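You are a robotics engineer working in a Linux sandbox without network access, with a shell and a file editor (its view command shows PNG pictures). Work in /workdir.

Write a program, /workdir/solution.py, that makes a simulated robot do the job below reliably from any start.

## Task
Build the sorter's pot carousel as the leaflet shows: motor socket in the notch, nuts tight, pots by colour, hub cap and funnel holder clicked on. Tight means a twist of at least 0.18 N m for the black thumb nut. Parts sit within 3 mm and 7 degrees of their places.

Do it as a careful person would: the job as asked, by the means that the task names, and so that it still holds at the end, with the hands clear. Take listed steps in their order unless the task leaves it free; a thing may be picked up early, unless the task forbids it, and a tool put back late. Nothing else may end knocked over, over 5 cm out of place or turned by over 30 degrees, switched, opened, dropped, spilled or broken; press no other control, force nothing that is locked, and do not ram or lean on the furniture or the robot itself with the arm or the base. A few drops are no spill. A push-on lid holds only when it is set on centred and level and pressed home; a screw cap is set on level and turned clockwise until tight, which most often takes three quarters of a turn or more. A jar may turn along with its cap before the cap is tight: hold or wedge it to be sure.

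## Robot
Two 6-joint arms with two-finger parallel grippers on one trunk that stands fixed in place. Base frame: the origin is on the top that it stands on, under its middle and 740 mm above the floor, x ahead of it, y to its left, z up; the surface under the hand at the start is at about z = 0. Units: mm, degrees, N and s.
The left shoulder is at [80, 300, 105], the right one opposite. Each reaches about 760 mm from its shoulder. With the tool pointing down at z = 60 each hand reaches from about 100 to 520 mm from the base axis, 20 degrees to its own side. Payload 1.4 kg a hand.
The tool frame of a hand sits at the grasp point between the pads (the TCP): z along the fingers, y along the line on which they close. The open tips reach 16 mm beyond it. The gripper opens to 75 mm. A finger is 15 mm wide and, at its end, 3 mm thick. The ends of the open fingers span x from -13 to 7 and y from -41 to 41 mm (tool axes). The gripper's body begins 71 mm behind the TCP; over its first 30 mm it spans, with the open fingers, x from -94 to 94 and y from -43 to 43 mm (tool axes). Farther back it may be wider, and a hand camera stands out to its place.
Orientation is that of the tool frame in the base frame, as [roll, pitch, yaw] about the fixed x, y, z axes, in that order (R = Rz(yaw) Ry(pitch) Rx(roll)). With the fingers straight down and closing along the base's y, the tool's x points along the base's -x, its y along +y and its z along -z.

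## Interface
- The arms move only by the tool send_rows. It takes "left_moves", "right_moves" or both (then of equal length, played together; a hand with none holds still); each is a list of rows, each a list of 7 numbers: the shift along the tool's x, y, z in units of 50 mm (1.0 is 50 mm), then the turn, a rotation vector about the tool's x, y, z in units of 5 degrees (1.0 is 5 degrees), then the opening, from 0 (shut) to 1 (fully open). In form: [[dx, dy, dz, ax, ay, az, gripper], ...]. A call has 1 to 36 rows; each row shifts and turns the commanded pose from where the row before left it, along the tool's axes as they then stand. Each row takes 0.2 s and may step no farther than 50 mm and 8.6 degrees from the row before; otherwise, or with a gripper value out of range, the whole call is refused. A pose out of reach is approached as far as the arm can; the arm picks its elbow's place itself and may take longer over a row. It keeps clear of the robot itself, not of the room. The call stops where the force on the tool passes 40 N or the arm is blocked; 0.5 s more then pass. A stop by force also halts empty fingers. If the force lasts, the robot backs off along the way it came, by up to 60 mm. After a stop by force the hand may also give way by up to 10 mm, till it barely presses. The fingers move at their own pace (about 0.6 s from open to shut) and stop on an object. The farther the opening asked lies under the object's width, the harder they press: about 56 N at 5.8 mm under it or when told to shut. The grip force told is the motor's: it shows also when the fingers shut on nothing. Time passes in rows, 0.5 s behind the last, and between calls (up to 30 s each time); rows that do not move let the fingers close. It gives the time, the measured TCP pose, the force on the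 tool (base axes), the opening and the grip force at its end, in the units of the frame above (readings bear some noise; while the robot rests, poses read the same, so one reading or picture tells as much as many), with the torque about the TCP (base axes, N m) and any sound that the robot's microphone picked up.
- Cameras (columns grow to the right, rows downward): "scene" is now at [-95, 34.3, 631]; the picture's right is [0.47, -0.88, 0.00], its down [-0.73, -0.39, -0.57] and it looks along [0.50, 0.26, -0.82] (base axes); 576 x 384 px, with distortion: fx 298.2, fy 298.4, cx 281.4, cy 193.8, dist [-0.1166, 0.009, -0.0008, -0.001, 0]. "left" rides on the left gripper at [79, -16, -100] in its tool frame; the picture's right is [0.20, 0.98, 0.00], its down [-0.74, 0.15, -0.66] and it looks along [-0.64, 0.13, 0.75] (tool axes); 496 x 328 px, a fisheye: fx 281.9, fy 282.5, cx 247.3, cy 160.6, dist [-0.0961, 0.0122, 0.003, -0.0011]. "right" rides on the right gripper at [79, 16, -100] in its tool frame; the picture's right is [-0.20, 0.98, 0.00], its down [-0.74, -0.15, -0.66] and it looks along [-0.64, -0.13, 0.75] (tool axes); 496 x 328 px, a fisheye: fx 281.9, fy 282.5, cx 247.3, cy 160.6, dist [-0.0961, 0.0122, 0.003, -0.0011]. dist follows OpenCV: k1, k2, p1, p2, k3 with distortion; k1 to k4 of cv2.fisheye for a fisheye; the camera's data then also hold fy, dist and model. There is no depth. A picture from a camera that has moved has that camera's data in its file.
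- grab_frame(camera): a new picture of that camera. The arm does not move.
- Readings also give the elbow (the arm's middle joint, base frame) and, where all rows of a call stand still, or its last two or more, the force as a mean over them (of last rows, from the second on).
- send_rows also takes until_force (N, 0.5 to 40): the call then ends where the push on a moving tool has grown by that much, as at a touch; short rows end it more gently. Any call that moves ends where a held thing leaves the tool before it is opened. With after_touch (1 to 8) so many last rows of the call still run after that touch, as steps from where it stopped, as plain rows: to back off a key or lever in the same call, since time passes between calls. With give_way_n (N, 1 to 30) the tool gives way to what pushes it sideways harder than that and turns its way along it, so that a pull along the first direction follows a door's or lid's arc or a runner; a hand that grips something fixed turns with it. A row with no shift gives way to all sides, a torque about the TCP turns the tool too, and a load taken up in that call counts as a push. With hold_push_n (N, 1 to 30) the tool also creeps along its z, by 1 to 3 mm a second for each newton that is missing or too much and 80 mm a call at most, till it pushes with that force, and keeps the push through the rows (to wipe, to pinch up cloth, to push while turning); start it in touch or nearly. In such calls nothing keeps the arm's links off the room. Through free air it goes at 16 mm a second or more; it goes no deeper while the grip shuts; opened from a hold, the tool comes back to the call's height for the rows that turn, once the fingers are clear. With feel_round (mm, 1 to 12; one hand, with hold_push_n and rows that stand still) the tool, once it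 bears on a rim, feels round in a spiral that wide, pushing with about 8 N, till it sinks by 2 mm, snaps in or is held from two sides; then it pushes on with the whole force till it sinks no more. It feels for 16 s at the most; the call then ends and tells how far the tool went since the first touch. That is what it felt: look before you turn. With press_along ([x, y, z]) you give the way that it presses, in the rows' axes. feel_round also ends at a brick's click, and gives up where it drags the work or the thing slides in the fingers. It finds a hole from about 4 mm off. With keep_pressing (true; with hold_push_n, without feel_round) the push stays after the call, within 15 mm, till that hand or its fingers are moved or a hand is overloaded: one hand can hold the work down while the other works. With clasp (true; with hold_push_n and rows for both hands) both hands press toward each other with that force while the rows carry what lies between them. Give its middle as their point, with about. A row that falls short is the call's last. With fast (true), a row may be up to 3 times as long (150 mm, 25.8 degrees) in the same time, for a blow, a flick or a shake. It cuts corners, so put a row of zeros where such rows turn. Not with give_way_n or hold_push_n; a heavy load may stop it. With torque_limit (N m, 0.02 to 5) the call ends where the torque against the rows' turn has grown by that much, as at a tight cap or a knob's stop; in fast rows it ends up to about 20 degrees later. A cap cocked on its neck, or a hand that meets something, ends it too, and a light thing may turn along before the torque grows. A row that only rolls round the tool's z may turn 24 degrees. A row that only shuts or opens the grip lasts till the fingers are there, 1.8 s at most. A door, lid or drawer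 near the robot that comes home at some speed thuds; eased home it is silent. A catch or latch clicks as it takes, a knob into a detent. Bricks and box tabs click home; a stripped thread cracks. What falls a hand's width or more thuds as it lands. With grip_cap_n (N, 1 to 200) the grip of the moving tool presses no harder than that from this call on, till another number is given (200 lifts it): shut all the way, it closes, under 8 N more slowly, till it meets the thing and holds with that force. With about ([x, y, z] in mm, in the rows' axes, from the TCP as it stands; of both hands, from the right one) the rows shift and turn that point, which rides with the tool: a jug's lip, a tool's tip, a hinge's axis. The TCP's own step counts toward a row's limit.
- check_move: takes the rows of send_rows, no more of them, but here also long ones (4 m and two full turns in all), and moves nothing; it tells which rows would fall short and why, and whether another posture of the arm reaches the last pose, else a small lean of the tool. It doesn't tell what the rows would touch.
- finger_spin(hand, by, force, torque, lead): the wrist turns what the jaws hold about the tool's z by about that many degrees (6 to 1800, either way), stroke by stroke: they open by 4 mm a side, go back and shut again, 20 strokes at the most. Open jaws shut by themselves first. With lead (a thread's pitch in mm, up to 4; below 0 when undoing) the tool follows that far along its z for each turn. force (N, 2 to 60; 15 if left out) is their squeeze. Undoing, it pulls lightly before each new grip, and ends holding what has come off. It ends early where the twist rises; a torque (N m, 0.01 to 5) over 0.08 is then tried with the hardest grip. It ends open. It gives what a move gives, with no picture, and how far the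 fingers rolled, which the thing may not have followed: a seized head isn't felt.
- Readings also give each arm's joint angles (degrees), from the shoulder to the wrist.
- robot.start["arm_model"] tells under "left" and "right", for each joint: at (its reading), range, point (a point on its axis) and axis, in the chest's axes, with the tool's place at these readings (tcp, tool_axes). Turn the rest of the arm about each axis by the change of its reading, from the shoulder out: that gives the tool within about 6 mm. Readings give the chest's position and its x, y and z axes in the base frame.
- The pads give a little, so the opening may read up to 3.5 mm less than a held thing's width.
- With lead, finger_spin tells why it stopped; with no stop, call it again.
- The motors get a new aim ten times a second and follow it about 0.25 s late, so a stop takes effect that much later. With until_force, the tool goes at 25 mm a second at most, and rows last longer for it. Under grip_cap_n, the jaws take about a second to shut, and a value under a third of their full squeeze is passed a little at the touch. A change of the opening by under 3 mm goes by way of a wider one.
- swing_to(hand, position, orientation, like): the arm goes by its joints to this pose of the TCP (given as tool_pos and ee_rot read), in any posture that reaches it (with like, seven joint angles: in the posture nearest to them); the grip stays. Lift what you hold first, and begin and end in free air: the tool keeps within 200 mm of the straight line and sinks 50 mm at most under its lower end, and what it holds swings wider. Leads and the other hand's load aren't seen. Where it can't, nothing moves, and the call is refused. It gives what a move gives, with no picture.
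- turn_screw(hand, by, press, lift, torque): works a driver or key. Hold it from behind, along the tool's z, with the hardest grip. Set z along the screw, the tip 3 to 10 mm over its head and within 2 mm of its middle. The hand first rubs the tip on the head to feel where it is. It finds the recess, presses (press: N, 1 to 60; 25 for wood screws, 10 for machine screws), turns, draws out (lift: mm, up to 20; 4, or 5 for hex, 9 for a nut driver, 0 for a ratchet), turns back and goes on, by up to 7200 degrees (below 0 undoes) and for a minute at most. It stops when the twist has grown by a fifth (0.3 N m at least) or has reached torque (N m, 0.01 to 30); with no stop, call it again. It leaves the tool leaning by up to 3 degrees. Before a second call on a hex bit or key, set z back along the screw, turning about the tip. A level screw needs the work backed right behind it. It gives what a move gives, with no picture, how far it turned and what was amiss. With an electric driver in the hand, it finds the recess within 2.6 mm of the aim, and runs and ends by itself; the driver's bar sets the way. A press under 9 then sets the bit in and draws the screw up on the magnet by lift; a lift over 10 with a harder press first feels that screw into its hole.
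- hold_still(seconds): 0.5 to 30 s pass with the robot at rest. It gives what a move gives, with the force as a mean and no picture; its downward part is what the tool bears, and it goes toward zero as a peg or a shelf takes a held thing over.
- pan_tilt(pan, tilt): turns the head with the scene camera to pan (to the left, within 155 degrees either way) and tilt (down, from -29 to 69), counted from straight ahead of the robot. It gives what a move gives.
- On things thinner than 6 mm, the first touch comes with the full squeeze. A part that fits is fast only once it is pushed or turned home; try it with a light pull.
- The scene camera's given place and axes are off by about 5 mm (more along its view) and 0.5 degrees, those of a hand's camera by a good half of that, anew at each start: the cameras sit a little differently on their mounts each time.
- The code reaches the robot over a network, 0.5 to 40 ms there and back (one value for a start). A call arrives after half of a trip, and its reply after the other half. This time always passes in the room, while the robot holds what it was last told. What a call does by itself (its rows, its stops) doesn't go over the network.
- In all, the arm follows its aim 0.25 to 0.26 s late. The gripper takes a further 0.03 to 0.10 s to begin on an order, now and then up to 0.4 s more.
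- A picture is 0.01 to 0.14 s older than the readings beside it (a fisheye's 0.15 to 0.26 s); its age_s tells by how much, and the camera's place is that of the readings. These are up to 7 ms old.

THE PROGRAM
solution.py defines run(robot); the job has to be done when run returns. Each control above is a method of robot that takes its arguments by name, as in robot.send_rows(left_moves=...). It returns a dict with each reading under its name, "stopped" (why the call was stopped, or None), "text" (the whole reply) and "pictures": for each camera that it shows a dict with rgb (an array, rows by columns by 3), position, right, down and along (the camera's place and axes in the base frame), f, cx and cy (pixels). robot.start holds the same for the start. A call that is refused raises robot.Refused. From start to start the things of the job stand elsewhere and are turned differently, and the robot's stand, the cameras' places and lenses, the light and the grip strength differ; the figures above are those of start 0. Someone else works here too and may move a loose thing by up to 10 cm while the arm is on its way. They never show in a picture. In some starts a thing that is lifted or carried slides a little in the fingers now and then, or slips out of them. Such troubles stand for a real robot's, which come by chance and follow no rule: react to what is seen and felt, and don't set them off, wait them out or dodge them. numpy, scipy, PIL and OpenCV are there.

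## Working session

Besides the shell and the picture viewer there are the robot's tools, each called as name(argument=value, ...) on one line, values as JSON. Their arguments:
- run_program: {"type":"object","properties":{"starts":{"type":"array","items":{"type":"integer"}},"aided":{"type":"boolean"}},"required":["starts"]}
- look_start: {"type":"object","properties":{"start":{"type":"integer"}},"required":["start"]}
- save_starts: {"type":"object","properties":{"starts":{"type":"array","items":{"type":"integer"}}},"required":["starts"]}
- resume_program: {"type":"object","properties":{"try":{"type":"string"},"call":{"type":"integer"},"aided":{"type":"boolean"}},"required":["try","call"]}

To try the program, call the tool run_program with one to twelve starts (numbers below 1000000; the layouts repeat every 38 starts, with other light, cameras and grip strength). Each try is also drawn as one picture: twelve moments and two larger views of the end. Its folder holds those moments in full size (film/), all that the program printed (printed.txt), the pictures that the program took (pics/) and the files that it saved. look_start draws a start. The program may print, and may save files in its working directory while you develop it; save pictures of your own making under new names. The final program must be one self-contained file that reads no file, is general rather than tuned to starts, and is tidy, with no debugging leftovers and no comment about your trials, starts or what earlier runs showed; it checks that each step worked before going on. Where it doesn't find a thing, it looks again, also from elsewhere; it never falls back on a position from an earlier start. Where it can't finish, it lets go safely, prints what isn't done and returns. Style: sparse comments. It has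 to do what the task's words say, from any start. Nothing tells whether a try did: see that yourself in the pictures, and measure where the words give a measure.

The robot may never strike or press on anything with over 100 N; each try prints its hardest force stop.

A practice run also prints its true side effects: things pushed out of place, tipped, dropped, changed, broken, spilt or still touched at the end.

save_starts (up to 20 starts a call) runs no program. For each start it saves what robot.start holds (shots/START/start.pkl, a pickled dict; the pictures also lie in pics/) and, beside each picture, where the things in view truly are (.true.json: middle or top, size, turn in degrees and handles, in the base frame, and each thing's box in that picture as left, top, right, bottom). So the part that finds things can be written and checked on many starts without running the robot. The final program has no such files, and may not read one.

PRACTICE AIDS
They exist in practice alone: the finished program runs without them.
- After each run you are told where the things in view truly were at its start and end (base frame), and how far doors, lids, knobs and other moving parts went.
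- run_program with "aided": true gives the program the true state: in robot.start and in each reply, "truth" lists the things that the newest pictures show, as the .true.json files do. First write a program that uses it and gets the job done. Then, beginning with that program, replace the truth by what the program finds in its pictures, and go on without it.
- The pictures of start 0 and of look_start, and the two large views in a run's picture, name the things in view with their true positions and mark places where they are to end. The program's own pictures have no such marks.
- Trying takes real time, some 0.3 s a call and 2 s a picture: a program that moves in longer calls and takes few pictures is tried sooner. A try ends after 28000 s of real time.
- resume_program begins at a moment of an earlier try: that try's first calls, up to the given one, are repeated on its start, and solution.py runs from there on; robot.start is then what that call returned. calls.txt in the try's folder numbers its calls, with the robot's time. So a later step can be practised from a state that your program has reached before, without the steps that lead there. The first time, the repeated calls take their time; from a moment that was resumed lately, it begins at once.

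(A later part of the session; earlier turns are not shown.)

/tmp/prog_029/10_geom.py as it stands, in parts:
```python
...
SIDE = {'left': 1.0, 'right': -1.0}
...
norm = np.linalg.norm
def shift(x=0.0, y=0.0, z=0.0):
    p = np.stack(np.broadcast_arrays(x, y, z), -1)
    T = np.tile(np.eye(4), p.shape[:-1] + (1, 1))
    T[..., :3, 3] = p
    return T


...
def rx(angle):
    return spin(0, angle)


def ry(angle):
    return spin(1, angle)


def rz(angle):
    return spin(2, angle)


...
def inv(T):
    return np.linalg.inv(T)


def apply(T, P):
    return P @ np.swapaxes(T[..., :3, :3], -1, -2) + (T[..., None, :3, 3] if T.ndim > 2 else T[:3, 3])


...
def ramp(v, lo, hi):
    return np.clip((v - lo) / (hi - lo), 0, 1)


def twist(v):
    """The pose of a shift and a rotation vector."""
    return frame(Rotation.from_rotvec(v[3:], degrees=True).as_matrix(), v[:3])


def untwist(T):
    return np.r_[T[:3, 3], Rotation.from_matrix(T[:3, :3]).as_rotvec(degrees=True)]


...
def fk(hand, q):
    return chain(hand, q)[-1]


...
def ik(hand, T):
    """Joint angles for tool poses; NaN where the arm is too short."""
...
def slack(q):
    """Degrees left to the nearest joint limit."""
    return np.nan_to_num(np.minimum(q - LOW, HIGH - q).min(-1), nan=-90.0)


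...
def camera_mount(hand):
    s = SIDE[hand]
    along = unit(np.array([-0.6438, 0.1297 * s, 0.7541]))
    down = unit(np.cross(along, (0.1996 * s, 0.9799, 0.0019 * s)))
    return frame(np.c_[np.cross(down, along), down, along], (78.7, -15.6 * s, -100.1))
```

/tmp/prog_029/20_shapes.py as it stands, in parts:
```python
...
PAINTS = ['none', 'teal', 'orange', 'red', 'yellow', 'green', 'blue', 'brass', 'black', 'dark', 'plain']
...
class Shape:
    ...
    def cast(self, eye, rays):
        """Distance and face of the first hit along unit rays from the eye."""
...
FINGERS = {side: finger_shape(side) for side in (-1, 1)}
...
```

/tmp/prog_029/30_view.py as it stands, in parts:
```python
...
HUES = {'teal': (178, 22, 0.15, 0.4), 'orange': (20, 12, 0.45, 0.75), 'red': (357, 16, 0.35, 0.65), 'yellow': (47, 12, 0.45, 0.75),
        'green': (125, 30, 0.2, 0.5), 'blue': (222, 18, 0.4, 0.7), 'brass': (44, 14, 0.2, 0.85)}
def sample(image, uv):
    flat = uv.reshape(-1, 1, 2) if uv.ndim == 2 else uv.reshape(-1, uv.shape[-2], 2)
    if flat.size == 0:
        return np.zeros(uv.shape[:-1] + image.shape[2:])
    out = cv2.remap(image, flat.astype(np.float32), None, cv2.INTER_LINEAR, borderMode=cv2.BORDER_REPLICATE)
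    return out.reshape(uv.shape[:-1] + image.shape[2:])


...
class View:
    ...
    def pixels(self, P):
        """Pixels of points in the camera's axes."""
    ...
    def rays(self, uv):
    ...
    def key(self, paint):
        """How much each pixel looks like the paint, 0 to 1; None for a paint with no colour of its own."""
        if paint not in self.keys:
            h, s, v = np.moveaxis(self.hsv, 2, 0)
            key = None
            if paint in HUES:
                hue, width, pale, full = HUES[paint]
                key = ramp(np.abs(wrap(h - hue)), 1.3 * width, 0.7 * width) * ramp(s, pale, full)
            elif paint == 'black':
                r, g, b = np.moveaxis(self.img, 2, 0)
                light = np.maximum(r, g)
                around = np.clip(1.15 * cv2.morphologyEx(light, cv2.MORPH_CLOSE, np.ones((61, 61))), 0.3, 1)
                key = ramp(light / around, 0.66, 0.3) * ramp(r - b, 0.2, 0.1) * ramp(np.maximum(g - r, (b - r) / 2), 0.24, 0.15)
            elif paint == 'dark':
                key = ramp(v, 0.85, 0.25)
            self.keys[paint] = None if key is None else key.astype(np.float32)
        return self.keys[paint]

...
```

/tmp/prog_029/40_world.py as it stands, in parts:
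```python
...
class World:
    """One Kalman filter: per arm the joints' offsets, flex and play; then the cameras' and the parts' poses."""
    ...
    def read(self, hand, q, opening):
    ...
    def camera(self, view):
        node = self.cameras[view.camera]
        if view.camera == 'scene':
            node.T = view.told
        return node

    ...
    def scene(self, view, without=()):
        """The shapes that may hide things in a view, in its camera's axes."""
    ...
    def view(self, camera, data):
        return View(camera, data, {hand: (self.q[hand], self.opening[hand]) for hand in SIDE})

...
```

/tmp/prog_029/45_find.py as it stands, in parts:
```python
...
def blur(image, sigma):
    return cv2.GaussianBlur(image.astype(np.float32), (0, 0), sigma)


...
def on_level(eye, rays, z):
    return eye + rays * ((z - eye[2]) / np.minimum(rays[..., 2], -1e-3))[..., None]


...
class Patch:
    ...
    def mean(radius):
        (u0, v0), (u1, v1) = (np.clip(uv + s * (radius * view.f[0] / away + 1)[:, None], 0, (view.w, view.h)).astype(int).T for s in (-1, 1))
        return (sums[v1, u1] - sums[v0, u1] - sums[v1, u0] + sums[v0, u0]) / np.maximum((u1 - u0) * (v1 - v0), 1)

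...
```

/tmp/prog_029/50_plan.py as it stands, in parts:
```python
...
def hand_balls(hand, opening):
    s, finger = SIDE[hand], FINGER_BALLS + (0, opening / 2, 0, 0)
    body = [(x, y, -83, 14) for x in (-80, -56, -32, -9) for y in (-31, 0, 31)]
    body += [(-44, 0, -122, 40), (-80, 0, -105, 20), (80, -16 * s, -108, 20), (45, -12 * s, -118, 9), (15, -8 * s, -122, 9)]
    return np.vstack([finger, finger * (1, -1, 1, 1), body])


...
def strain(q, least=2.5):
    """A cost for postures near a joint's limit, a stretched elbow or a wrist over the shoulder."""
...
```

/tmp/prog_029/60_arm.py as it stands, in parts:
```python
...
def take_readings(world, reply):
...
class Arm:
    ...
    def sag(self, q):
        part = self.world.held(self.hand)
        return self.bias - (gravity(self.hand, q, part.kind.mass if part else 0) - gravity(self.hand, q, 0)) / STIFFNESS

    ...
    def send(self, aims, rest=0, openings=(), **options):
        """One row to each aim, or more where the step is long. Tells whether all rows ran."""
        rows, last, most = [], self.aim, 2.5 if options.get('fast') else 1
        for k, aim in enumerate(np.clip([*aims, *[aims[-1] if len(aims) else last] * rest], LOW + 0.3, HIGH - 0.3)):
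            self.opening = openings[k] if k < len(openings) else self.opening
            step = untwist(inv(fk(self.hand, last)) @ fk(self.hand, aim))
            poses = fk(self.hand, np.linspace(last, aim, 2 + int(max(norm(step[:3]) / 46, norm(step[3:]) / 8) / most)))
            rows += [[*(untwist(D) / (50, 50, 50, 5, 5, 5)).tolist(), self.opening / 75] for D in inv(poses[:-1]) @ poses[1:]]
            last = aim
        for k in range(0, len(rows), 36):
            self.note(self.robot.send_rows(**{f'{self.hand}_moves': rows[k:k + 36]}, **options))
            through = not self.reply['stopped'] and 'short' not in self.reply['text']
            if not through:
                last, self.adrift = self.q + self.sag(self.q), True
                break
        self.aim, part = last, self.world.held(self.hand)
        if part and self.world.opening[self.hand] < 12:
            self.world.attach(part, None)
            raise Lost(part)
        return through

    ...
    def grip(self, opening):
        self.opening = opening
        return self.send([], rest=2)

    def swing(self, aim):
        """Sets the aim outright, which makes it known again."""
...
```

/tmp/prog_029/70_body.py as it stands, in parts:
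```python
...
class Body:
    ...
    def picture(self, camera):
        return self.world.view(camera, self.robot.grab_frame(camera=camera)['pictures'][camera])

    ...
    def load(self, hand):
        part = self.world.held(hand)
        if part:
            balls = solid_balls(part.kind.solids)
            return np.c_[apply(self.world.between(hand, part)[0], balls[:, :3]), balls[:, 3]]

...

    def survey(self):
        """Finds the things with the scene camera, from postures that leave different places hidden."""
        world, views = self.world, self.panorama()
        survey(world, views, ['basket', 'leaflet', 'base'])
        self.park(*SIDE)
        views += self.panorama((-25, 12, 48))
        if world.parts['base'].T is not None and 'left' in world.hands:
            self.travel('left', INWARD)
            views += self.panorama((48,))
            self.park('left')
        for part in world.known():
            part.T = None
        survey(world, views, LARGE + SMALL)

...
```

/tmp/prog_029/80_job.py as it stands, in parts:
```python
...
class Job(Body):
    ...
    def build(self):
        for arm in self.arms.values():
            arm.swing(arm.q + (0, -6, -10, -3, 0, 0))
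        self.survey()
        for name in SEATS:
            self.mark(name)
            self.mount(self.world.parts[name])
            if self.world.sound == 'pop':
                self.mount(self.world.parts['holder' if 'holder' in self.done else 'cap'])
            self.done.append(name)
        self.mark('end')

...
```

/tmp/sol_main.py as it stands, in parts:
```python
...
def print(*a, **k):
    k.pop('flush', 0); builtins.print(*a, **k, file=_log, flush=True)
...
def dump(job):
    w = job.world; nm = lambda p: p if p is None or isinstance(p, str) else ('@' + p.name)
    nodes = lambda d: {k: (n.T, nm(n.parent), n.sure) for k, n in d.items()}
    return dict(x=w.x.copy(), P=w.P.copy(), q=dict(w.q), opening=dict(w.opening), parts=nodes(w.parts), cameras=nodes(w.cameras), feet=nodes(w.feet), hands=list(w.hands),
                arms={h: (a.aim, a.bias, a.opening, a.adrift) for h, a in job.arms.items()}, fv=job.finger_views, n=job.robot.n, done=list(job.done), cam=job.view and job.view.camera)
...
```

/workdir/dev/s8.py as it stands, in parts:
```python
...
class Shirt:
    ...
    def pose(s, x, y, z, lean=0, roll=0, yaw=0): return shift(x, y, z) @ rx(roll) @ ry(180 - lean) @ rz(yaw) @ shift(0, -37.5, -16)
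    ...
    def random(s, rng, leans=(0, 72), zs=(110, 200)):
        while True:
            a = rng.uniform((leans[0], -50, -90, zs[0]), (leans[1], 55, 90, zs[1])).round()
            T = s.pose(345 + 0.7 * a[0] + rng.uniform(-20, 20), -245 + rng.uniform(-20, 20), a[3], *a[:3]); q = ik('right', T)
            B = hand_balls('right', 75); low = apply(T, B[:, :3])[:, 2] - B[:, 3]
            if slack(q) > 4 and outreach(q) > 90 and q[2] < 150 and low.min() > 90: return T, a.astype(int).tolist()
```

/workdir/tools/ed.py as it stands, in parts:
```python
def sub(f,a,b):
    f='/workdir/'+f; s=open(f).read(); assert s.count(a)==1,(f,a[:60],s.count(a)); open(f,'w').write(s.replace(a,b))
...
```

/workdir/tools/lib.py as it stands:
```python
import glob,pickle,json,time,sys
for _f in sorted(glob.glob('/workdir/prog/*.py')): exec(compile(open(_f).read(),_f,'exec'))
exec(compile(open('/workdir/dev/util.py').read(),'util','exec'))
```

View /workdir/view/a.png

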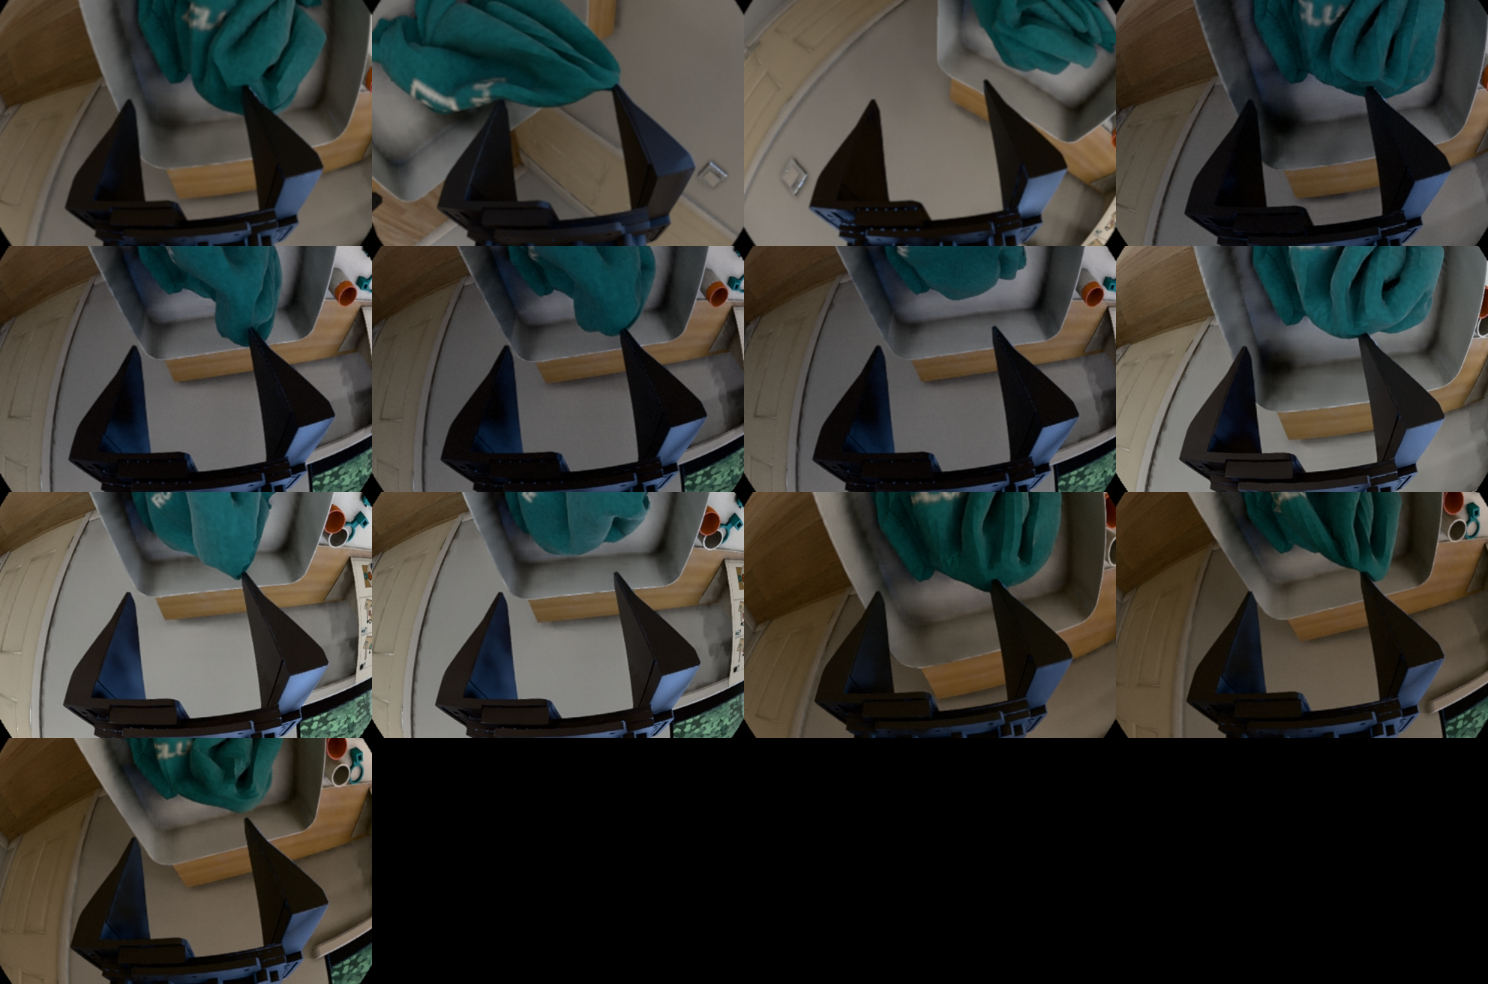

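```bash
cd /workdir; cat tools/rp.py tools/replay.py | head -90; cat tools/ed.py; cat tools/stat
```

```text
_s=open('/workdir/tools/replay.py').read(); exec(_s.split("if __name__")[0]); exec('def ck'+_s.split("def ck")[1])
def crop(run,n,part,pt,R,size=400,draw=(),dots=True,after=True):
    w,v,d=load(run,n); b=w.parts[part]
    if after:
        for k in draw: w.see(v,w.parts[k])
    T=w.between(w.camera(v),b)[0]; C=apply(T,np.array(pt,float)); c=v.pixels(C); r=R*v.f[0]/norm(C); sc=size/(2*r)
    M=np.float32([[sc,0,-(c[0]-r)*sc],[0,sc,-(c[1]-r)*sc]])
    im=cv2.warpAffine(bright(v.rgb),M,(size,size),flags=cv2.INTER_CUBIC)
    for k,col in zip(draw if dots else (),[(255,0,255),(0,255,0),(255,255,0),(0,255,255)]):
        p=w.parts[k];T=w.between(w.camera(v),p)[0]
        P,al,pa=v.outline(p.kind.shape,T,w.scene(v,[p]),600)
        for u in v.pixels(apply(T,P)): cv2.circle(im,tuple(((M@np.r_[u,1])*16).astype(int)),12,col,-1,cv2.LINE_AA,4)
    cv2.putText(im,f'{run[1]}:{n}',(5,20),0,.6,(255,255,0),2)
    return im
exec(open('/workdir/tools/lib.py').read())
src=open('/workdir/dev/hooks.py').read();exec(src[src.index('def dump'):src.index('def checkpoint')])
def folder(run): return glob.glob(f'/workdir/runs/{run[0]:03d}_start{run[1]}' if isinstance(run,tuple) else f'/workdir/runs/{run:03d}_*')[0]
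def load(run,n):
    d=pickle.load(open(f'{folder(run)}/v{n}.pkl','rb'));w=undump(World(),d['state'])
    return w,w.view(d['camera'],d['data']),d
def diag(w,v,p,stray=np.zeros(6),sc=4):
    T,B=w.between(w.camera(v),p);R=np.kron(np.eye(2),p.T[:3,:3])
    others=w.scene(v,[p])
    f=v.refine(p.kind.shape,T,B@w.P@B.T+R.T@np.diag(np.square(stray))@R+.02*np.eye(6),others)
    if f is None: print(p.name,'not in view');return np.zeros((9,9,3),np.uint8)
    P,al,pa=v.outline(p.kind.shape,f.T,others);uv,n,J=v.traces(f.T,P,al);d,s,keyed=v.match(uv,n,pa,.8)
    hit=ramp(np.abs(d),1.8,.8)*ramp(s,.08,.3)
    print(p.name,f'score {f.score:.2f} surprise {f.surprise:.1f} n {f.count}',untwist(inv(T)@f.T),{PAINTS[a]+'/'+PAINTS[b]:(int(m.sum()),round(float(hit[m].mean()),2)) for a,b in {tuple(sorted(x)) for x in pa} for m in [(np.sort(pa,1)==(a,b)).all(1)]})
    lo=np.maximum(uv.min(0)-12,0).astype(int);hi=(uv.max(0)+12).astype(int);sc=min(sc*2,max(2,int(800/max(hi-lo))))
    im=cv2.resize(bright(v.rgb)[lo[1]:hi[1],lo[0]:hi[0]],None,fx=sc,fy=sc,interpolation=cv2.INTER_CUBIC)
    for u,h in zip(uv,hit): cv2.circle(im,tuple((((u-lo+.5)*sc-.5)*16).astype(int)),20,(0,int(255*h),int(255*(1-h))),-1,cv2.LINE_AA,4)
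    return im
if __name__=='__main__' and len(sys.argv)>3:
    ims=[]
    for n in sys.argv[2].split(','):
        w,v,d=load(int(sys.argv[1]),int(n))
        ims+=[diag(w,v,w.parts[k],eval(sys.argv[4]) if len(sys.argv)>4 else np.zeros(6)) for k in sys.argv[3].split(',')]
    sheet(ims,'view/a.png',1700)
def ck(run,n): return undump(World(),pickle.load(open(f'{folder(run)}/ck{n}.pkl','rb')))
def views(run,ns,name='view/a.png',sc=.62):
    sheet([cv2.resize(cv2.imread(f'{folder(run)}/o{n:03d}.jpg'),None,fx=sc,fy=sc,interpolation=cv2.INTER_AREA) for n in ns],name)
def strip(items,name='view/a.png',sc=.47):
    import re
    ims=[]
    for r,ns in items:
        have=sorted(int(re.findall(r'o(\d+)\.jpg',f)[-1]) for f in glob.glob(folder(r)+'/o*.jpg'))
        for n in ns:
            n=min(have,key=lambda k:abs(k-n));i=cv2.resize(cv2.imread(f'{folder(r)}/o{n:03d}.jpg'),None,fx=sc,fy=sc,interpolation=cv2.INTER_AREA)
            cv2.putText(i,f'{r[1]}:{n}',(3,i.shape[0]-6),0,.6,(0,0,0),4);cv2.putText(i,f'{r[1]}:{n}',(3,i.shape[0]-6),0,.6,(0,255,255),1);ims.append(i)
    sheet(ims,name)
def sub(f,a,b):
    f='/workdir/'+f; s=open(f).read(); assert s.count(a)==1,(f,a[:60],s.count(a)); open(f,'w').write(s.replace(a,b))
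def between(f,a,z,b):
    """replace from the start of a up to (not including) z"""
    f='/workdir/'+f; s=open(f).read(); assert s.count(a)==1,(f,a,s.count(a)); i=s.index(a); j=s.index(z,i+len(a)) if z else len(s); open(f,'w').write(s[:i]+b+s[j:])
#!/usr/bin/env python3
# tools/stat RUNS PART REGEX
import sys,re,glob
for r in sys.argv[1].split(','):
  for d in sorted(glob.glob(f'/workdir/runs/{int(r):03d}_*')):
    part=None;out=[]
    for l in open(d+'/log.txt'):
        if l.startswith('CK'): part=re.match(r'CK \d+ (.*?)  t',l)[1]
        elif part and re.search(sys.argv[2],part) and re.search(sys.argv[3],l): out.append(re.sub(r' +',' ',l.strip()))
    if out: print(d.split('start')[1],*out,sep='\n   ' if len(sys.argv)>4 else ' ')
```

```bash
cd /workdir; export OMP_NUM_THREADS=1 OPENBLAS_NUM_THREADS=1; cat > /tmp/hue.py <<'E'
exec(open('/workdir/tools/rp.py').read())
import re
out={}
for d in sorted(glob.glob('/workdir/runs/029_*')):
    st=int(d.split('start')[1]); ns=sorted(int(re.findall(r'v(\d+)\.pkl',f)[0]) for f in glob.glob(d+'/v*.pkl'))
    acc={}
    for n in ns[8::6]:
        w,v,_=load((29,st),n)
        if v.camera=='scene': continue
        uv=np.dstack(np.meshgrid(np.arange(0,v.w,3),np.arange(0,v.h,3))).astype(float)
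        dist,paint=cast(w.scene(v),v.rays(uv.reshape(-1,2)))[:2]; paint=paint.reshape(uv.shape[:2])
        for p in ('teal','green','blue','orange','red','yellow','brass','plain'):
            m=cv2.erode((paint==PAINTS.index(p)).astype(np.uint8),np.ones((3,3)),iterations=1).astype(bool)&(v.open[::3,::3]>0)
            if m.sum()>10: acc.setdefault(p,[]).append(np.c_[v.hsv[::3,::3][m],v.key(p)[::3,::3][m] if p!='plain' else v.key('teal')[::3,::3][m]])
    out[st]={p:np.vstack(a) for p,a in acc.items()}
pickle.dump(out,open('/tmp/hue.pkl','wb'))
for st,o in out.items():
    s=f'{st:4d}'
    for p in ('teal','green'):
        if p not in o: continue
        a=o[p]; a=a[a[:,1]>.4]
        for lo,hi in ((0,.2),(.2,.4),(.4,9)):
            b=a[(a[:,2]>lo)&(a[:,2]<=hi)]
            s+=f' | {len(b)/len(a):.2f} '+(' '.join(f'{x:3.0f}' for x in np.percentile(b[:,0],[3,50,97])) if len(b)>20 else '           ')
    print(s, {p:round(float((o[p][:,3]>.5).mean()),2) for p in o})
E
python3 /tmp/hue.py
```

```text
 102 | 0.01 164 183 216 | 0.10 171 183 196 | 0.89 180 184 190 | 0.03 120 122 128 | 0.54 125 133 146 | 0.43 115 139 148 {'teal': 0.99, 'blue': 0.86, 'orange': 0.87, 'red': 0.94, 'yellow': 0.94, 'brass': 0.65, 'plain': 0.01, 'green': 0.96}
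 105 | 0.02 164 180 210 | 0.25 172 180 195 | 0.72 178 181 188 | 0.08 119 120 128 | 0.50 111 129 138 | 0.41  95 129 146 {'teal': 0.99, 'orange': 0.95, 'brass': 0.75, 'plain': 0.01, 'yellow': 0.89, 'green': 0.92, 'blue': 0.81, 'red': 0.86}
 111 | 0.02 144 182 213 | 0.18 170 182 189 | 0.81 182 184 188 | 0.06 119 121 130 | 0.54  83 132 143 | 0.41  77 141 151 {'teal': 0.99, 'yellow': 0.9, 'brass': 0.81, 'plain': 0.01, 'orange': 0.88, 'red': 0.85, 'green': 0.85, 'blue': 0.88}
 113 | 0.18  44 151 210 | 0.52 154 174 190 | 0.30  39 180 182 | 0.37             | 0.53             | 0.11             {'teal': 0.77, 'brass': 0.73, 'plain': 0.0, 'blue': 0.81, 'yellow': 0.95, 'green': 0.46, 'orange': 0.67}
  80 | 0.01  83 170 204 | 0.06 164 178 193 | 0.93 177 179 185 | 0.00             | 0.43             | 0.57 100 135 153 {'teal': 1.0, 'brass': 0.86, 'plain': 0.0, 'blue': 0.9, 'orange': 0.98, 'yellow': 0.97, 'red': 0.53, 'green': 0.95}
  83 | 0.01 162 179 210 | 0.05 174 183 190 | 0.94 181 184 187 | 0.14 116 121 126 | 0.51  89 135 145 | 0.35  83 137 151 {'teal': 1.0, 'brass': 0.68, 'plain': 0.01, 'orange': 0.95, 'red': 0.91, 'yellow': 0.93, 'blue': 0.94, 'green': 0.9}
  85 | 0.01 148 172 210 | 0.07 172 185 205 | 0.92 183 185 204 | 0.00             | 0.39             | 0.61             {'teal': 0.92, 'brass': 0.74, 'plain': 0.03, 'green': 0.78, 'blue': 0.87, 'red': 0.89, 'yellow': 0.96, 'orange': 0.96}
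  87 | 0.04 124 179 210 | 0.25 172 181 192 | 0.72 178 181 195 | 0.12 119 121 133 | 0.26  58 135 144 | 0.62  72 127 153 {'teal': 0.98, 'orange': 0.85, 'brass': 0.76, 'plain': 0.01, 'green': 0.84, 'blue': 0.89, 'red': 0.92, 'yellow': 0.89}
  93 | 0.03 158 180 193 | 0.17 174 181 189 | 0.81 179 182 190 | 0.05  28 121 130 | 0.65  95 132 145 | 0.29  40 124 148 {'teal': 1.0, 'orange': 0.89, 'brass': 0.79, 'plain': 0.0, 'green': 0.9, 'blue': 0.85, 'yellow': 0.94, 'red': 0.92}
  94 | 0.03 153 180 202 | 0.19 169 182 188 | 0.78 180 185 190 | 0.23 122 129 141 | 0.32 123 134 145 | 0.45 122 137 150 {'teal': 1.0, 'orange': 0.87, 'brass': 0.76, 'plain': 0.01, 'blue': 0.87, 'yellow': 0.77, 'green': 0.91, 'red': 0.88}
  96 | 0.03 147 176 210 | 0.21 168 180 194 | 0.76 177 181 199 | 0.13 120 127 134 | 0.48 104 135 147 | 0.39  92 122 147 {'teal': 0.97, 'orange': 0.96, 'brass': 0.78, 'plain': 0.02, 'green': 0.89, 'blue': 0.82, 'yellow': 0.88, 'red': 0.83}
  97 | 0.02 163 176 205 | 0.17 171 180 195 | 0.81 177 185 200 | 0.25 116 122 140 | 0.23 110 131 157 | 0.52 110 133 153 {'teal': 0.97, 'brass': 0.77, 'plain': 0.0, 'orange': 0.84, 'yellow': 0.86, 'blue': 0.9, 'green': 0.91, 'red': 0.88}
```

```bash
cd /workdir; export OMP_NUM_THREADS=1 OPENBLAS_NUM_THREADS=1; python3 - <<'E'
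exec(open('tools/ed.py').read())
sub('prog/30_view.py',"""                hue, width, pale, full = HUES[paint]
""","""                hue, width, pale, full = HUES[paint]
                if paint == 'teal':  # it looks greener in the shade
                    h = h + ramp(v, 0.4, 0.2) * np.clip(170 - h, 0, 22)
""")
E
cat > /tmp/t.py <<'E'
exec(open('/workdir/tools/rp.py').read())
import json
for s in (0,1,5,6):
  for f in sorted(glob.glob(f'/workdir/runs/032_start{s}/pics/*right.png')):
    d=json.load(open(f[:-4]+'.json')); d['rgb']=cv2.imread(f)[...,::-1]
    v=View('right',d,None); uv=v.pixels(apply(inv(camera_mount('right')),np.array([(0,38.5,16.),(0,-38.5,16)])))
    print(s,f[-13:-10],[sample(cv2.blur(v.key('teal'),(k,k)),uv).round(2) for k in (21,31,41)], v.key('teal').mean().round(2))
for n in range(38):
    st=pickle.load(open(f'shots/{n}/start.pkl','rb'))
    print(n,[ (View(h,st['pictures'][h],None).key('teal').mean().round(3)) for h in SIDE], np.round(st['right_tool_pos']),end='; ')
E
python3 /tmp/t.py
```

```text
0 000 [array([0.88, 0.  ], dtype=float32), array([0.87, 0.  ], dtype=float32), array([0.87, 0.  ], dtype=float32)] 0.17
0 003 [array([0.38, 0.1 ], dtype=float32), array([0.35, 0.25], dtype=float32), array([0.33, 0.31], dtype=float32)] 0.23
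0 005 [array([0., 0.], dtype=float32), array([0., 0.], dtype=float32), array([0., 0.], dtype=float32)] 0.09
1 000 [array([0.93, 0.02], dtype=float32), array([0.73, 0.02], dtype=float32), array([0.65, 0.02], dtype=float32)] 0.16
1 004 [array([0.93, 0.  ], dtype=float32), array([0.8, 0. ], dtype=float32), array([0.69, 0.  ], dtype=float32)] 0.1
1 008 [array([0.55, 0.  ], dtype=float32), array([0.49, 0.  ], dtype=float32), array([0.47, 0.  ], dtype=float32)] 0.11
1 012 [array([0., 0.], dtype=float32), array([0., 0.], dtype=float32), array([0., 0.], dtype=float32)] 0.07
5 000 [array([0.71, 0.  ], dtype=float32), array([0.63, 0.  ], dtype=float32), array([0.59, 0.  ], dtype=float32)] 0.16
5 003 [array([0.23, 0.  ], dtype=float32), array([0.25, 0.  ], dtype=float32), array([0.26, 0.  ], dtype=float32)] 0.09
5 006 [array([0., 0.], dtype=float32), array([0., 0.], dtype=float32), array([0., 0.], dtype=float32)] 0.08
6 000 [array([0.95, 0.  ], dtype=float32), array([0.82, 0.  ], dtype=float32), array([0.72, 0.  ], dtype=float32)] 0.16
6 002 [array([0.06, 0.  ], dtype=float32), array([0.15, 0.  ], dtype=float32), array([0.24, 0.  ], dtype=float32)] 0.11
6 005 [array([0., 0.], dtype=float32), array([0., 0.], dtype=float32), array([0.01, 0.  ], dtype=float32)] 0.1
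0 [np.float32(0.025), np.float32(0.171)] [ 398. -296.  120.]; 1 [np.float32(0.043), np.float32(0.159)] [ 397. -296.  120.]; 2 [np.float32(0.014), np.float32(0.162)] [ 397. -296.  120.]; 3 [np.float32(0.002), np.float32(0.051)] [ 397. -296.  119.]; 4 [np.float32(0.016), np.float32(0.151)] [ 396. -295.  120.]; 5 [np.float32(0.02), np.float32(0.155)] [ 396. -296.  122.]; 6 [np.float32(0.017), np.float32(0.157)] [ 398. -296.  120.]; 7 [np.float32(0.0), np.float32(0.132)] [ 394. -296.  122.]; 8 [np.float32(0.007), np.float32(0.153)] [ 398. -295.  124.]; 9 [np.float32(0.027), np.float32(0.162)] [ 396. -295.  119.]; 10 [np.float32(0.008), np.float32(0.145)] [ 397. -296.  120.]; 11 [np.float32(0.013), np.float32(0.146)] [ 396. -296.  119.]; 12 [np.float32(0.011), np.float32(0.152)] [ 397. -295.  120.]; 13 [np.float32(0.009), np.float32(0.147)] [ 398. -295.  119.]; 14 [np.float32(0.006), np.float32(0.15)] [ 396. -295.  120.]; 15 [np.float32(0.004), np.float32(0.149)] [ 399. -295.  119.]; 16 [np.float32(0.0), np.float32(0.053)] [ 396. -295.  119.]; 17 [np.float32(0.001), np.float32(0.143)] [ 396. -295.  119.]; 18 [np.float32(0.0), np.float32(0.038)] [ 397. -296.  121.]; 19 [np.float32(0.017), np.float32(0.16)] [ 397. -298.  119.]; 20 [np.float32(0.001), np.float32(0.053)] [ 396. -295.  124.]; 21 [np.float32(0.001), np.float32(0.143)] [ 397. -296.  119.]; 22 [np.float32(0.0), np.float32(0.078)] [ 397. -295.  119.]; 23 [np.float32(0.018), np.float32(0.159)] [ 397. -296.  119.]; 24 [np.float32(0.006), np.float32(0.146)] [ 397. -296.  119.]; 25 [np.float32(0.011), np.float32(0.166)] [ 397. -296.  119.]; 26 [np.float32(0.004), np.float32(0.096)] [ 399. -295.  119.]; 27 [np.float32(0.008), np.float32(0.138)] [ 401. -294.  132.]; 28 [np.float32(0.007), np.float32(0.143)] [ 397. -295.  119.];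 29 [np.float32(0.001), np.float32(0.144)] [ 398. -295.  119.]; 30 [np.float32(0.027), np.float32(0.174)] [ 397. -296.  119.]; 31 [np.float32(0.02), np.float32(0.161)] [ 394. -296.  120.]; 32 [np.float32(0.012), np.float32(0.151)] [ 399. -295.  119.]; 33 [np.float32(0.006), np.float32(0.154)] [ 397. -295.  119.]; 34 [np.float32(0.029), np.float32(0.161)] [ 397. -296.  120.]; 35 [np.float32(0.0), np.float32(0.08)] [ 394. -295.  127.]; 36 [np.float32(0.014), np.float32(0.169)] [ 397. -296.  121.]; 37 [np.float32(0.002), np.float32(0.149)] [ 397. -295.  119.]; 
```

```bash
cd /workdir; export OMP_NUM_THREADS=1 OPENBLAS_NUM_THREADS=1; cat > /tmp/t.py <<'E'
exec(open('/workdir/tools/rp.py').read())
for n in range(38):
    st=pickle.load(open(f'shots/{n}/start.pkl','rb')); w=World(); take_readings(w,st)
    out=f'{n:2d} {"S" if n in (0,1,2,5,6,23,25,30,34,36) else " "}'
    for h in SIDE:
        v=w.view(h,st['pictures'][h]); cam=w.pose(w.camera(v)); key=v.key('teal')*v.open
        uv=np.argwhere(key>.5)[:,::-1]
        tips=v.pixels(apply(inv(camera_mount(h)),np.array([(0,38.5*s,16.) for s in FINGERS])))
        out+=f' | {key.mean():.2f} {sample(cv2.blur(key,(37,37)),tips).round(2)}'
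        if h=='right': out+=str(np.median(on_level(cam[:3,3],v.rays(uv[::20])@cam[:3,:3].T,40),0).round())
    print(out)
E
python3 /tmp/t.py
```

```text
 0 S | 0.02 [0. 0.] | 0.17 [0.   0.87][ 390. -246.   40.]
 1 S | 0.04 [0. 0.] | 0.16 [0.02 0.67][ 383. -242.   40.]
 2 S | 0.01 [0. 0.] | 0.16 [0.   0.83][ 384. -241.   40.]
 3   | 0.00 [0. 0.] | 0.05 [0. 0.][ 354. -308.   40.]
 4   | 0.02 [0.1 0. ] | 0.15 [0.1  0.04][ 355. -349.   40.]
 5 S | 0.02 [0. 0.] | 0.16 [0.  0.6][ 381. -247.   40.]
 6 S | 0.01 [0. 0.] | 0.16 [0.   0.75][ 382. -251.   40.]
 7   | 0.00 [0. 0.] | 0.12 [0. 0.][ 341. -423.   40.]
 8   | 0.01 [0. 0.] | 0.14 [0. 0.][ 354. -420.   40.]
 9   | 0.02 [0. 0.] | 0.16 [0.37 0.  ][ 355. -360.   40.]
10   | 0.00 [0. 0.] | 0.14 [0.11 0.01][ 354. -355.   40.]
11   | 0.01 [0. 0.] | 0.14 [0.18 0.  ][ 352. -359.   40.]
12   | 0.01 [0. 0.] | 0.15 [0.27 0.  ][ 354. -361.   40.]
13   | 0.01 [0. 0.] | 0.14 [0.18 0.  ][ 355. -359.   40.]
14   | 0.01 [0. 0.] | 0.14 [0.04 0.01][ 345. -419.   40.]
15   | 0.00 [0. 0.] | 0.14 [0.27 0.  ][ 360. -351.   40.]
16   | 0.00 [0. 0.] | 0.05 [0.05 0.  ][ 353. -315.   40.]
17   | 0.00 [0. 0.] | 0.13 [0. 0.][ 347. -420.   40.]
18   | 0.00 [0. 0.] | 0.04 [0. 0.][ 350. -321.   40.]
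19   | 0.01 [0. 0.] | 0.16 [0.37 0.01][ 355. -367.   40.]
20   | 0.00 [0. 0.] | 0.05 [0. 0.][ 356. -316.   40.]
21   | 0.00 [0. 0.] | 0.13 [0. 0.][ 347. -422.   40.]
22   | 0.00 [0. 0.] | 0.07 [0.   0.32][ 354. -455.   40.]
23 S | 0.01 [0. 0.] | 0.16 [0.  0.7][ 383. -244.   40.]
24   | 0.01 [0. 0.] | 0.14 [0. 0.][ 350. -427.   40.]
25 S | 0.01 [0.   0.02] | 0.17 [0.   0.81][ 383. -253.   40.]
26   | 0.00 [0. 0.] | 0.09 [0. 0.][ 363. -453.   40.]
27   | 0.01 [0. 0.] | 0.13 [0. 0.][ 356. -422.   40.]
28   | 0.00 [0. 0.] | 0.14 [0.1 0. ][ 353. -357.   40.]
29   | 0.00 [0. 0.] | 0.14 [0. 0.][ 349. -425.   40.]
30 S | 0.02 [0. 0.] | 0.17 [0.02 0.84][ 385. -242.   40.]
31   | 0.02 [0.01 0.  ] | 0.16 [0.38 0.  ][ 352. -370.   40.]
32   | 0.01 [0. 0.] | 0.15 [0.27 0.  ][ 358. -356.   40.]
33   | 0.01 [0. 0.] | 0.15 [0.35 0.  ][ 356. -358.   40.]
34 S | 0.02 [0. 0.] | 0.16 [0.   0.78][ 385. -248.   40.]
35   | 0.00 [0. 0.] | 0.07 [0.   0.08][ 357. -481.   40.]
36 S | 0.01 [0. 0.] | 0.17 [0.   0.87][ 384. -249.   40.]
37   | 0.00 [0. 0.] | 0.14 [0. 0.][ 348. -425.   40.]
```

```bash
cd /workdir; python3 - <<'E'
exec(open('tools/ed.py').read())
sub('prog/60_arm.py',"2.5 if options.get('fast') else 1","3.05 if options.get('fast') else 1")
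sub('prog/70_body.py','''    def survey(self):
''','''    def hooked(self, hand):
        """Takes a picture; gives the share of the shirt's colour round each finger's tip."""
        self.view = view = self.picture(hand)
        tips = apply(inv(camera_mount(hand)), np.array([(0, 38.5 * side, 16) for side in FINGERS]))
        return sample(cv2.blur(view.key('teal'), (37, 37)), view.pixels(tips))

    def flick(self, hand, poses):
        """Darts through tool poses, shutting and opening the fingers in turn; it ends with them open."""
        arm, aims, openings = self.arms[hand], [], []
        if arm.adrift:
            arm.swing(arm.q + arm.sag(arm.q))
        last = fk(hand, arm.aim)
        for k, T in enumerate(poses):
            step = untwist(inv(last) @ T)
            n = 1 + int(max(norm(step[:3]) / 130, norm(step[3:]) / 24))
            aims += [ik(hand, last @ twist(step * (i + 1) / n)) for i in range(n)]
            openings += [75 * ((len(poses) - k) % 2)] * n
            last = T
        if slack(np.array(aims)).min() > 1 and not arm.send(aims, 2, openings, fast=True):
            arm.grip(75)

    def shake_off(self, hand):
        """A hand that starts in the basket may have the shirt hooked on a finger: flicks it off where it lies."""
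        world, arm, shares = self.world, self.arms[hand], self.hooked(hand)
        cloth = np.argwhere(self.view.key('teal') > 0.5)[::20, ::-1]
        if shares.max() < 0.08 or 20 * len(cloth) < 0.08 * self.view.open.size:
            return
        camera, home, rng = world.pose(world.cameras[hand]), arm.q, np.random.default_rng(0)
        x, y, _ = np.median(on_level(camera[:3, 3], self.view.rays(cloth) @ camera[:3, :3].T, 40), 0)
        tip, balls = shift(0, 37.5 * list(FINGERS)[np.argmax(shares)], 16), hand_balls(hand, 75)

        def pose(z, lean, roll, yaw):
            return shift(x - 35 + lean / 2, y, z) @ rx(roll) @ ry(180 - lean) @ rz(yaw) @ inv(tip)

        def turned(roll, yaw):
            T = np.array([pose(*a * (1, 1, roll, yaw)) for a in rng.uniform((150, 10, 10, 50), (210, 50, 60, 90), (40, 4))])
            ok = np.isfinite(strain(ik(hand, T), 5)) & ((apply(T, balls[:, :3])[..., 2] - balls[:, 3]).min(1) > 95)
            return list(T[ok][:1])

        poses = []
        for _ in range(30):
            self.flick(hand, poses + [pose(190, 25, 0, 0)])
            self.trace('hooked', self.hooked(hand))
            if self.hooked(hand).max() < 0.08:
                return
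            way = rng.choice((-1, 1))
            poses = [T for side in (1, -1, 1, -1) for T in turned(side * way, side)]
        print(f'The shirt stays hooked on the {hand} hand, which is left where it was.')
        arm.swing(home)
        world.hands.remove(hand)

    def survey(self):
''')
sub('prog/70_body.py',"""            self.trace('hooked', self.hooked(hand))
            if self.hooked(hand).max() < 0.08:
""","""            shares = self.hooked(hand)
            self.trace('hooked', shares)
            if shares.max() < 0.08:
""")
sub('prog/80_job.py',"""        for arm in self.arms.values():
            arm.swing(arm.q + (0, -6, -10, -3, 0, 0))
""","""        for hand, arm in self.arms.items():
            self.shake_off(hand)
            if hand in self.world.hands and self.world.pose(hand)[2, 3] < 170:
                arm.swing(arm.q + (0, -6, -10, -3, 0, 0))
""")
E
tools/stat 29 . 'TROUBLE|slid|heard: thud' x | cut -c1-170
```

```text
102
   [31] slid?
   [330] TROUBLE the second nut does not go on its stud
105
   [375] slid?
111
   [307] TROUBLE the second nut does not go on its stud
113
   [55] TROUBLE the motor does not sit in its place
   [60] TROUBLE the motor is not where it was
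   [71] TROUBLE the motor is not where it was
   [94] TROUBLE the motor is not where it was
   [116] TROUBLE the motor is not where it was
   [138] TROUBLE the motor is not where it was
80
   [172] TROUBLE the first nut does not go on its stud
   [317] TROUBLE the left arm was stopped
   [325] TROUBLE the left arm was stopped
   [405] TROUBLE the second nut does not go on its stud
   [485] TROUBLE the second nut does not go on its stud
   [566] TROUBLE the second nut does not go on its stud
   [650] TROUBLE the second nut does not go on its stud
   [730] TROUBLE the second nut does not go on its stud
85
   [83] TROUBLE the left arm was stopped
   [92] TROUBLE the left arm was stopped
   [225] TROUBLE no grasp brings the second nut to its place
   [225] TROUBLE no grasp brings the second nut to its place
   [229] TROUBLE no grasp brings the second nut to its place
   [229] TROUBLE no grasp brings the second nut to its place
   [229] TROUBLE no grasp brings the second nut to its place
87
   [387] slid?
   [543] TROUBLE the holder does not go in
   [569] TROUBLE the fingers do not get round the holder
   [587] TROUBLE the fingers do not get round the holder
   [600] TROUBLE the left arm was stopped
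   [621] TROUBLE the fingers do not get round the holder
   [632] TROUBLE the left arm was stopped
   [642] TROUBLE the left arm was stopped
94
   [217] slid?
   [443] slid?
   [509] TROUBLE the funnel is not where it was
96
   [400] slid?
   [415] TROUBLE the right arm was stopped
   [478] TROUBLE the red pot is not where it was
   [487] TROUBLE the right arm was stopped
97
   [325] TROUBLE the second nut does not go on its stud
   [573] slid?
```

```bash
cd /workdir; sed -n '/CK .* holder/,/CK .* funnel/p' runs/029_start87/log.txt | cut -c1-150 | sed 's/  */ /g' | head -120
```

```text
CK 464 holder t=968 cpu=111 real=1577
[464] leg holder left False
 look 466 l HOLDER 0.99, funnel 0.94
 settle miss [ 1.3 -0.2 1.6] [-0.1 0.3 -0.9 0.5 -0.1 0. ]
 look 468 l HOLDER 0.96, funnel 0.87
 look 472 l HOLDER 0.97, funnel 0.75
[472] round 2.28
 look 475 l HOLDER 0.96, funnel 0.75
[475] round 0.64
[476] gripped 21.4 22
 look 478 l HOLDER 0.96, funnel 0.93
 look 481 l BASE 0.84, HOLDER 0.93
 settle miss [-1.6 -0.3 1.6] [ 0.1 -0.3 0. 0.2 0.1 0.2]
 look 483 l BASE 0.91, HOLDER 0.93
 settle miss [12.4 -1.1 3.5] [-0. -0.1 -0.4 -2.8 0. 0.1]
 look 488 l BASE 0.82, HOLDER 0.90
[488] gate 15.3 [0 0] [13.82 -1.44 15.76 -0.21 -2.76 0.12]
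 settle miss [13.4 -1.3 2.2] [-0.1 -0.2 0. -3.3 -0.1 -0.1]
 look 493 l BASE 0.92, HOLDER 0.91
[493] gate 15.3 [0 0] [14.47 -2.19 15.96 -0.41 -2.88 0.06]
 settle miss [13.5 -0.3 -1. ] [-0.1 -0.1 0.7 -3.6 0.2 0.1]
 look 498 l BASE 0.90, HOLDER 0.91
[498] gate 15.3 [0.97 0. ] [15.18 -0.9 16.15 -0.2 -2.8 0.22]
 settle miss [12.7 -1.2 3.6] [-0. -0.2 -0.2 -3. -0. -0.1]
 look 503 l BASE 0.87, HOLDER 0.92
[503] gate 15.3 [0. 0.97] [15.2 -0.64 16.26 -0.4 -3. 0.01]
 settle miss [14.7 -1.6 2.5] [ 0. 0.2 -0.5 -3.1 0. 0. ]
 look 508 l BASE 0.90, HOLDER 0.92
[508] gate 15.3 [-0.97 0. ] [14.46 -1.52 16.41 -0.32 -2.98 0.1 ]
 settle miss [13.7 -1.7 2.9] [-0. -0.3 0. -3.4 -0. 0.1]
 look 513 l BASE 0.91, HOLDER 0.92
[513] gate 15.3 [-0. -0.97] [15.3 -3.55 16.46 -0.43 -3.25 0.07]
 settle miss [16.1 -2.8 -3. ] [ 0.1 0.2 0.8 -4.1 -0.1 -0.1]
 look 518 l BASE 0.89, HOLDER 0.94
[518] gate 15.3 [1.75 0. ] [18.14 -2.68 16.84 -0.55 -3.39 -0.13]
 settle miss [16.8 -1.4 2.9] [-0.1 0.2 -0.7 -3.5 -0. 0. ]
 look 523 l BASE 0.85, HOLDER 0.92
[523] gate 15.3 [0.87 1.51] [18.49 -0.48 16.78 -0.52 -3.59 0.07]
 settle miss [13.6 -1.8 1.6] [ 0. -0.1 0.1 -3.3 -0. -0. ]
 look 528 l BASE 0.93, HOLDER 0.93
[528] gate 15.3 [-0.87 1.51] [14.29 -0.97 16.79 -0.46 -3.12 0.02]
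 settle miss [13.9 -2.4 3.5] [ 0.1 -0.2 -0.1 -3.3 0.2 0.3]
 look 533 l BASE 0.88, HOLDER 0.92
[533] gate 15.3 [-1.75 0. ] [13.93 -3.03 16.72 -0.44 -3.21 0.27]
 settle miss [16.6 -1.9 1.2] [-0. 0.4 -0.6 -3.5 0. -0. ]
 look 538 l BASE 0.94, HOLDER 0.93
[538] gate 15.3 [-0.87 -1.51] [17.37 -3.49 16.99 -0.49 -3.41 0.07]
 settle miss [17.1 -2.1 0.9] [-0. 0. 0.1 -4.1 0. 0.1]
 look 543 l BASE 0.85, HOLDER 0.92
[543] gate 15.3 [ 0.87 -1.51] [18.78 -4.27 17.45 -0.44 -3.67 0.1 ]
[543] TROUBLE the holder does not go in
 look 546 l base 0.79, HOLDER 0.96, turnta 0.93, redpot 0.76
 settle miss [-100.4 -41.7 23.5] [-0.2 0.2 0.2 26.1 -0.2 -0.2]
 look 553 l base 0.82, turnta 0.89, HOLDER 0.95
[553] leg holder left False
 look 555 l base 0.85, turnta 0.93, plate 0.80, HOLDER 1.00, greenp 0.62, bluepo 0.80
 settle miss [-93.5 -49.3 8.7] [ 0.4 -0.1 -0.3 25.4 -0. 0.3]
 look 557 l base 0.85, turnta 0.78, plate 0.89, HOLDER 1.00, greenp 0.62, bluepo 0.80
 settle miss [-93.7 -47.3 6.9] [-0. -0. 0.1 24.7 -0.4 0.3]
 look 561 l base 0.83, turnta 0.86, plate 0.96, HOLDER 0.99, motor 0.72
[561] round 112.83
 settle miss [-96.7 -47.4 7.3] [ 0.1 -0.2 0.4 25. 0.2 0.5]
 look 565 l base 0.84, turnta 0.89, plate 0.98, HOLDER 0.96, motor 0.72
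[565] round 116.29
 settle miss [-96. -43.5 11.4] [ 0. -0.3 -0.7 26. 1.1 0.3]
 look 569 l base 0.83, turnta 0.67, plate 0.98, HOLDER 1.00, motor 0.71
[569] round 114.36
[569] TROUBLE the fingers do not get round the holder
[571] leg holder left False
 look 573 l base 0.79, turnta 0.68, plate 0.90, HOLDER 0.96, bluepo 0.67, cap 0.65
 settle miss [-71.2 -41.9 -5.7] [ 0. 1.1 1.1 17.8 -1.9 -1.4]
 look 575 l base 0.81, plate 0.84, HOLDER 1.00
 settle miss [-80.7 -45.8 3.6] [ 0.2 0.2 0.1 21.6 -1.5 0.6]
 look 579 l base 0.79, turnta 0.69, plate 0.86, HOLDER 0.98
[579] round 100.63
 settle miss [-87.1 -44.1 5.1] [ 0.2 -0. 0.2 22.9 -0.1 0.1]
 look 583 l base 0.80, turnta 0.73, plate 0.97, HOLDER 0.98, motor 0.63
[583] round 106.09
 settle miss [-84.5 -43.5 4.4] [ 0.1 -0.1 0.2 22.1 -0.3 0.1]
 look 587 l base 0.81, turnta 0.61, plate 0.90, HOLDER 0.98
[587] round 103.41
[587] TROUBLE the fingers do not get round the holder
 look 591 l base 0.90, HOLDER 0.87, yellow 0.63
[591] leg holder left False
 look 593 l base 0.88, turnta 0.67, HOLDER 0.92, plate 0.92, motor 0.64, cap 0.72
 settle miss [-33. -14.5 -10.9] [-0.2 -0. -0.5 10.1 2.1 -2.6]
 look 595 l base 0.90, turnta 0.84, HOLDER 0.89, plate 0.98, motor 0.73, second 1.00, firstn 0.99
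 settle miss [-33. -14.7 -1.4] [-0.4 -2. -1.3 12. 1.6 -0.3]
 look 599 l base 0.90, turnta 0.63, HOLDER 0.87, plate 1.00, motor 0.67, firstn 0.99
[599] round 44.17
 TEXT 600 send_rows stopped in row 5 (left hand): the force on the tool passed its limit at 47 N (the readings are from after the stop); the command
 settle miss [-41.4 -14.5 3.7] [-0.8 -4.1 -1.2 14.6 2.3 -0.5]
[600] TROUBLE the left arm was stopped
[602] leg holder left True
 look 605 l turnta 0.62, HOLDER 0.67, cap 0.76
 find holder left [274. 425. 14.] yaw 14 tilt 1
[605] leg holder left False
 look 607 l base 0.78, turnta 0.81, plate 0.93, HOLDER 1.00, redpot 0.85
 settle miss [-35.7 -30.4 -18.9] [ 1.4 2.9 1.2 8.2 -1.5 -1.1]
 look 609 l base 0.90, turnta 0.68, HOLDER 0.97, plate 0.94, motor 0.72
 settle miss [-44. -30.3 0.2] [ 0. -0.7 -0.3 13.1 -1.7 0.3]
 look 613 l base 0.83, turnta 0.70, HOLDER 0.97, plate 0.88, motor 0.69
[613] round 57.4
 settle miss [-43.8 -30.6 -1.1] [ 0.4 -0.1 -0.4 13.1 -1.2 0.5]
 look 617 l base 0.66, turnta 0.81, HOLDER 0.95, plate 0.86, motor 0.65
[617] round 56.95
 settle miss [-44. -29.1 -0.2] [ 0.2 -0.7 -0.1 12.8 -1. 0.3]
 look 621 l base 0.89, turnta 0.75, HOLDER 0.91, plate 0.87
[621] round 56.5
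[621] TROUBLE the fingers do not get round the holder
[623] leg holder left False
 look 625 l base 0.92, turnta 0.87, HOLDER 0.97
 settle miss [-50.9 9.7 -19.1] [-1.4 2.5 1.9 5.7 8.9 -4.6]
 look 627 l base 0.91, turnta 0.62, HOLDER 0.99
 settle miss [-59.4 8.4 -0.4] [-0.1 -0.3 0.1 11.1 11.8 -3.6]
 look 631 l base 0.93, HOLDER 0.95
[631] round 66.26
 TEXT 632 send_rows stopped in row 9 (left hand): the force on the tool passed its limit at 44 N (the readings are from after the stop); the command
 settle miss [-68.8 8.4 5.7] [ 0.2 -0.6 -0.8 14.5 13.8 -4. ]
[632] TROUBLE the left arm was stopped
```

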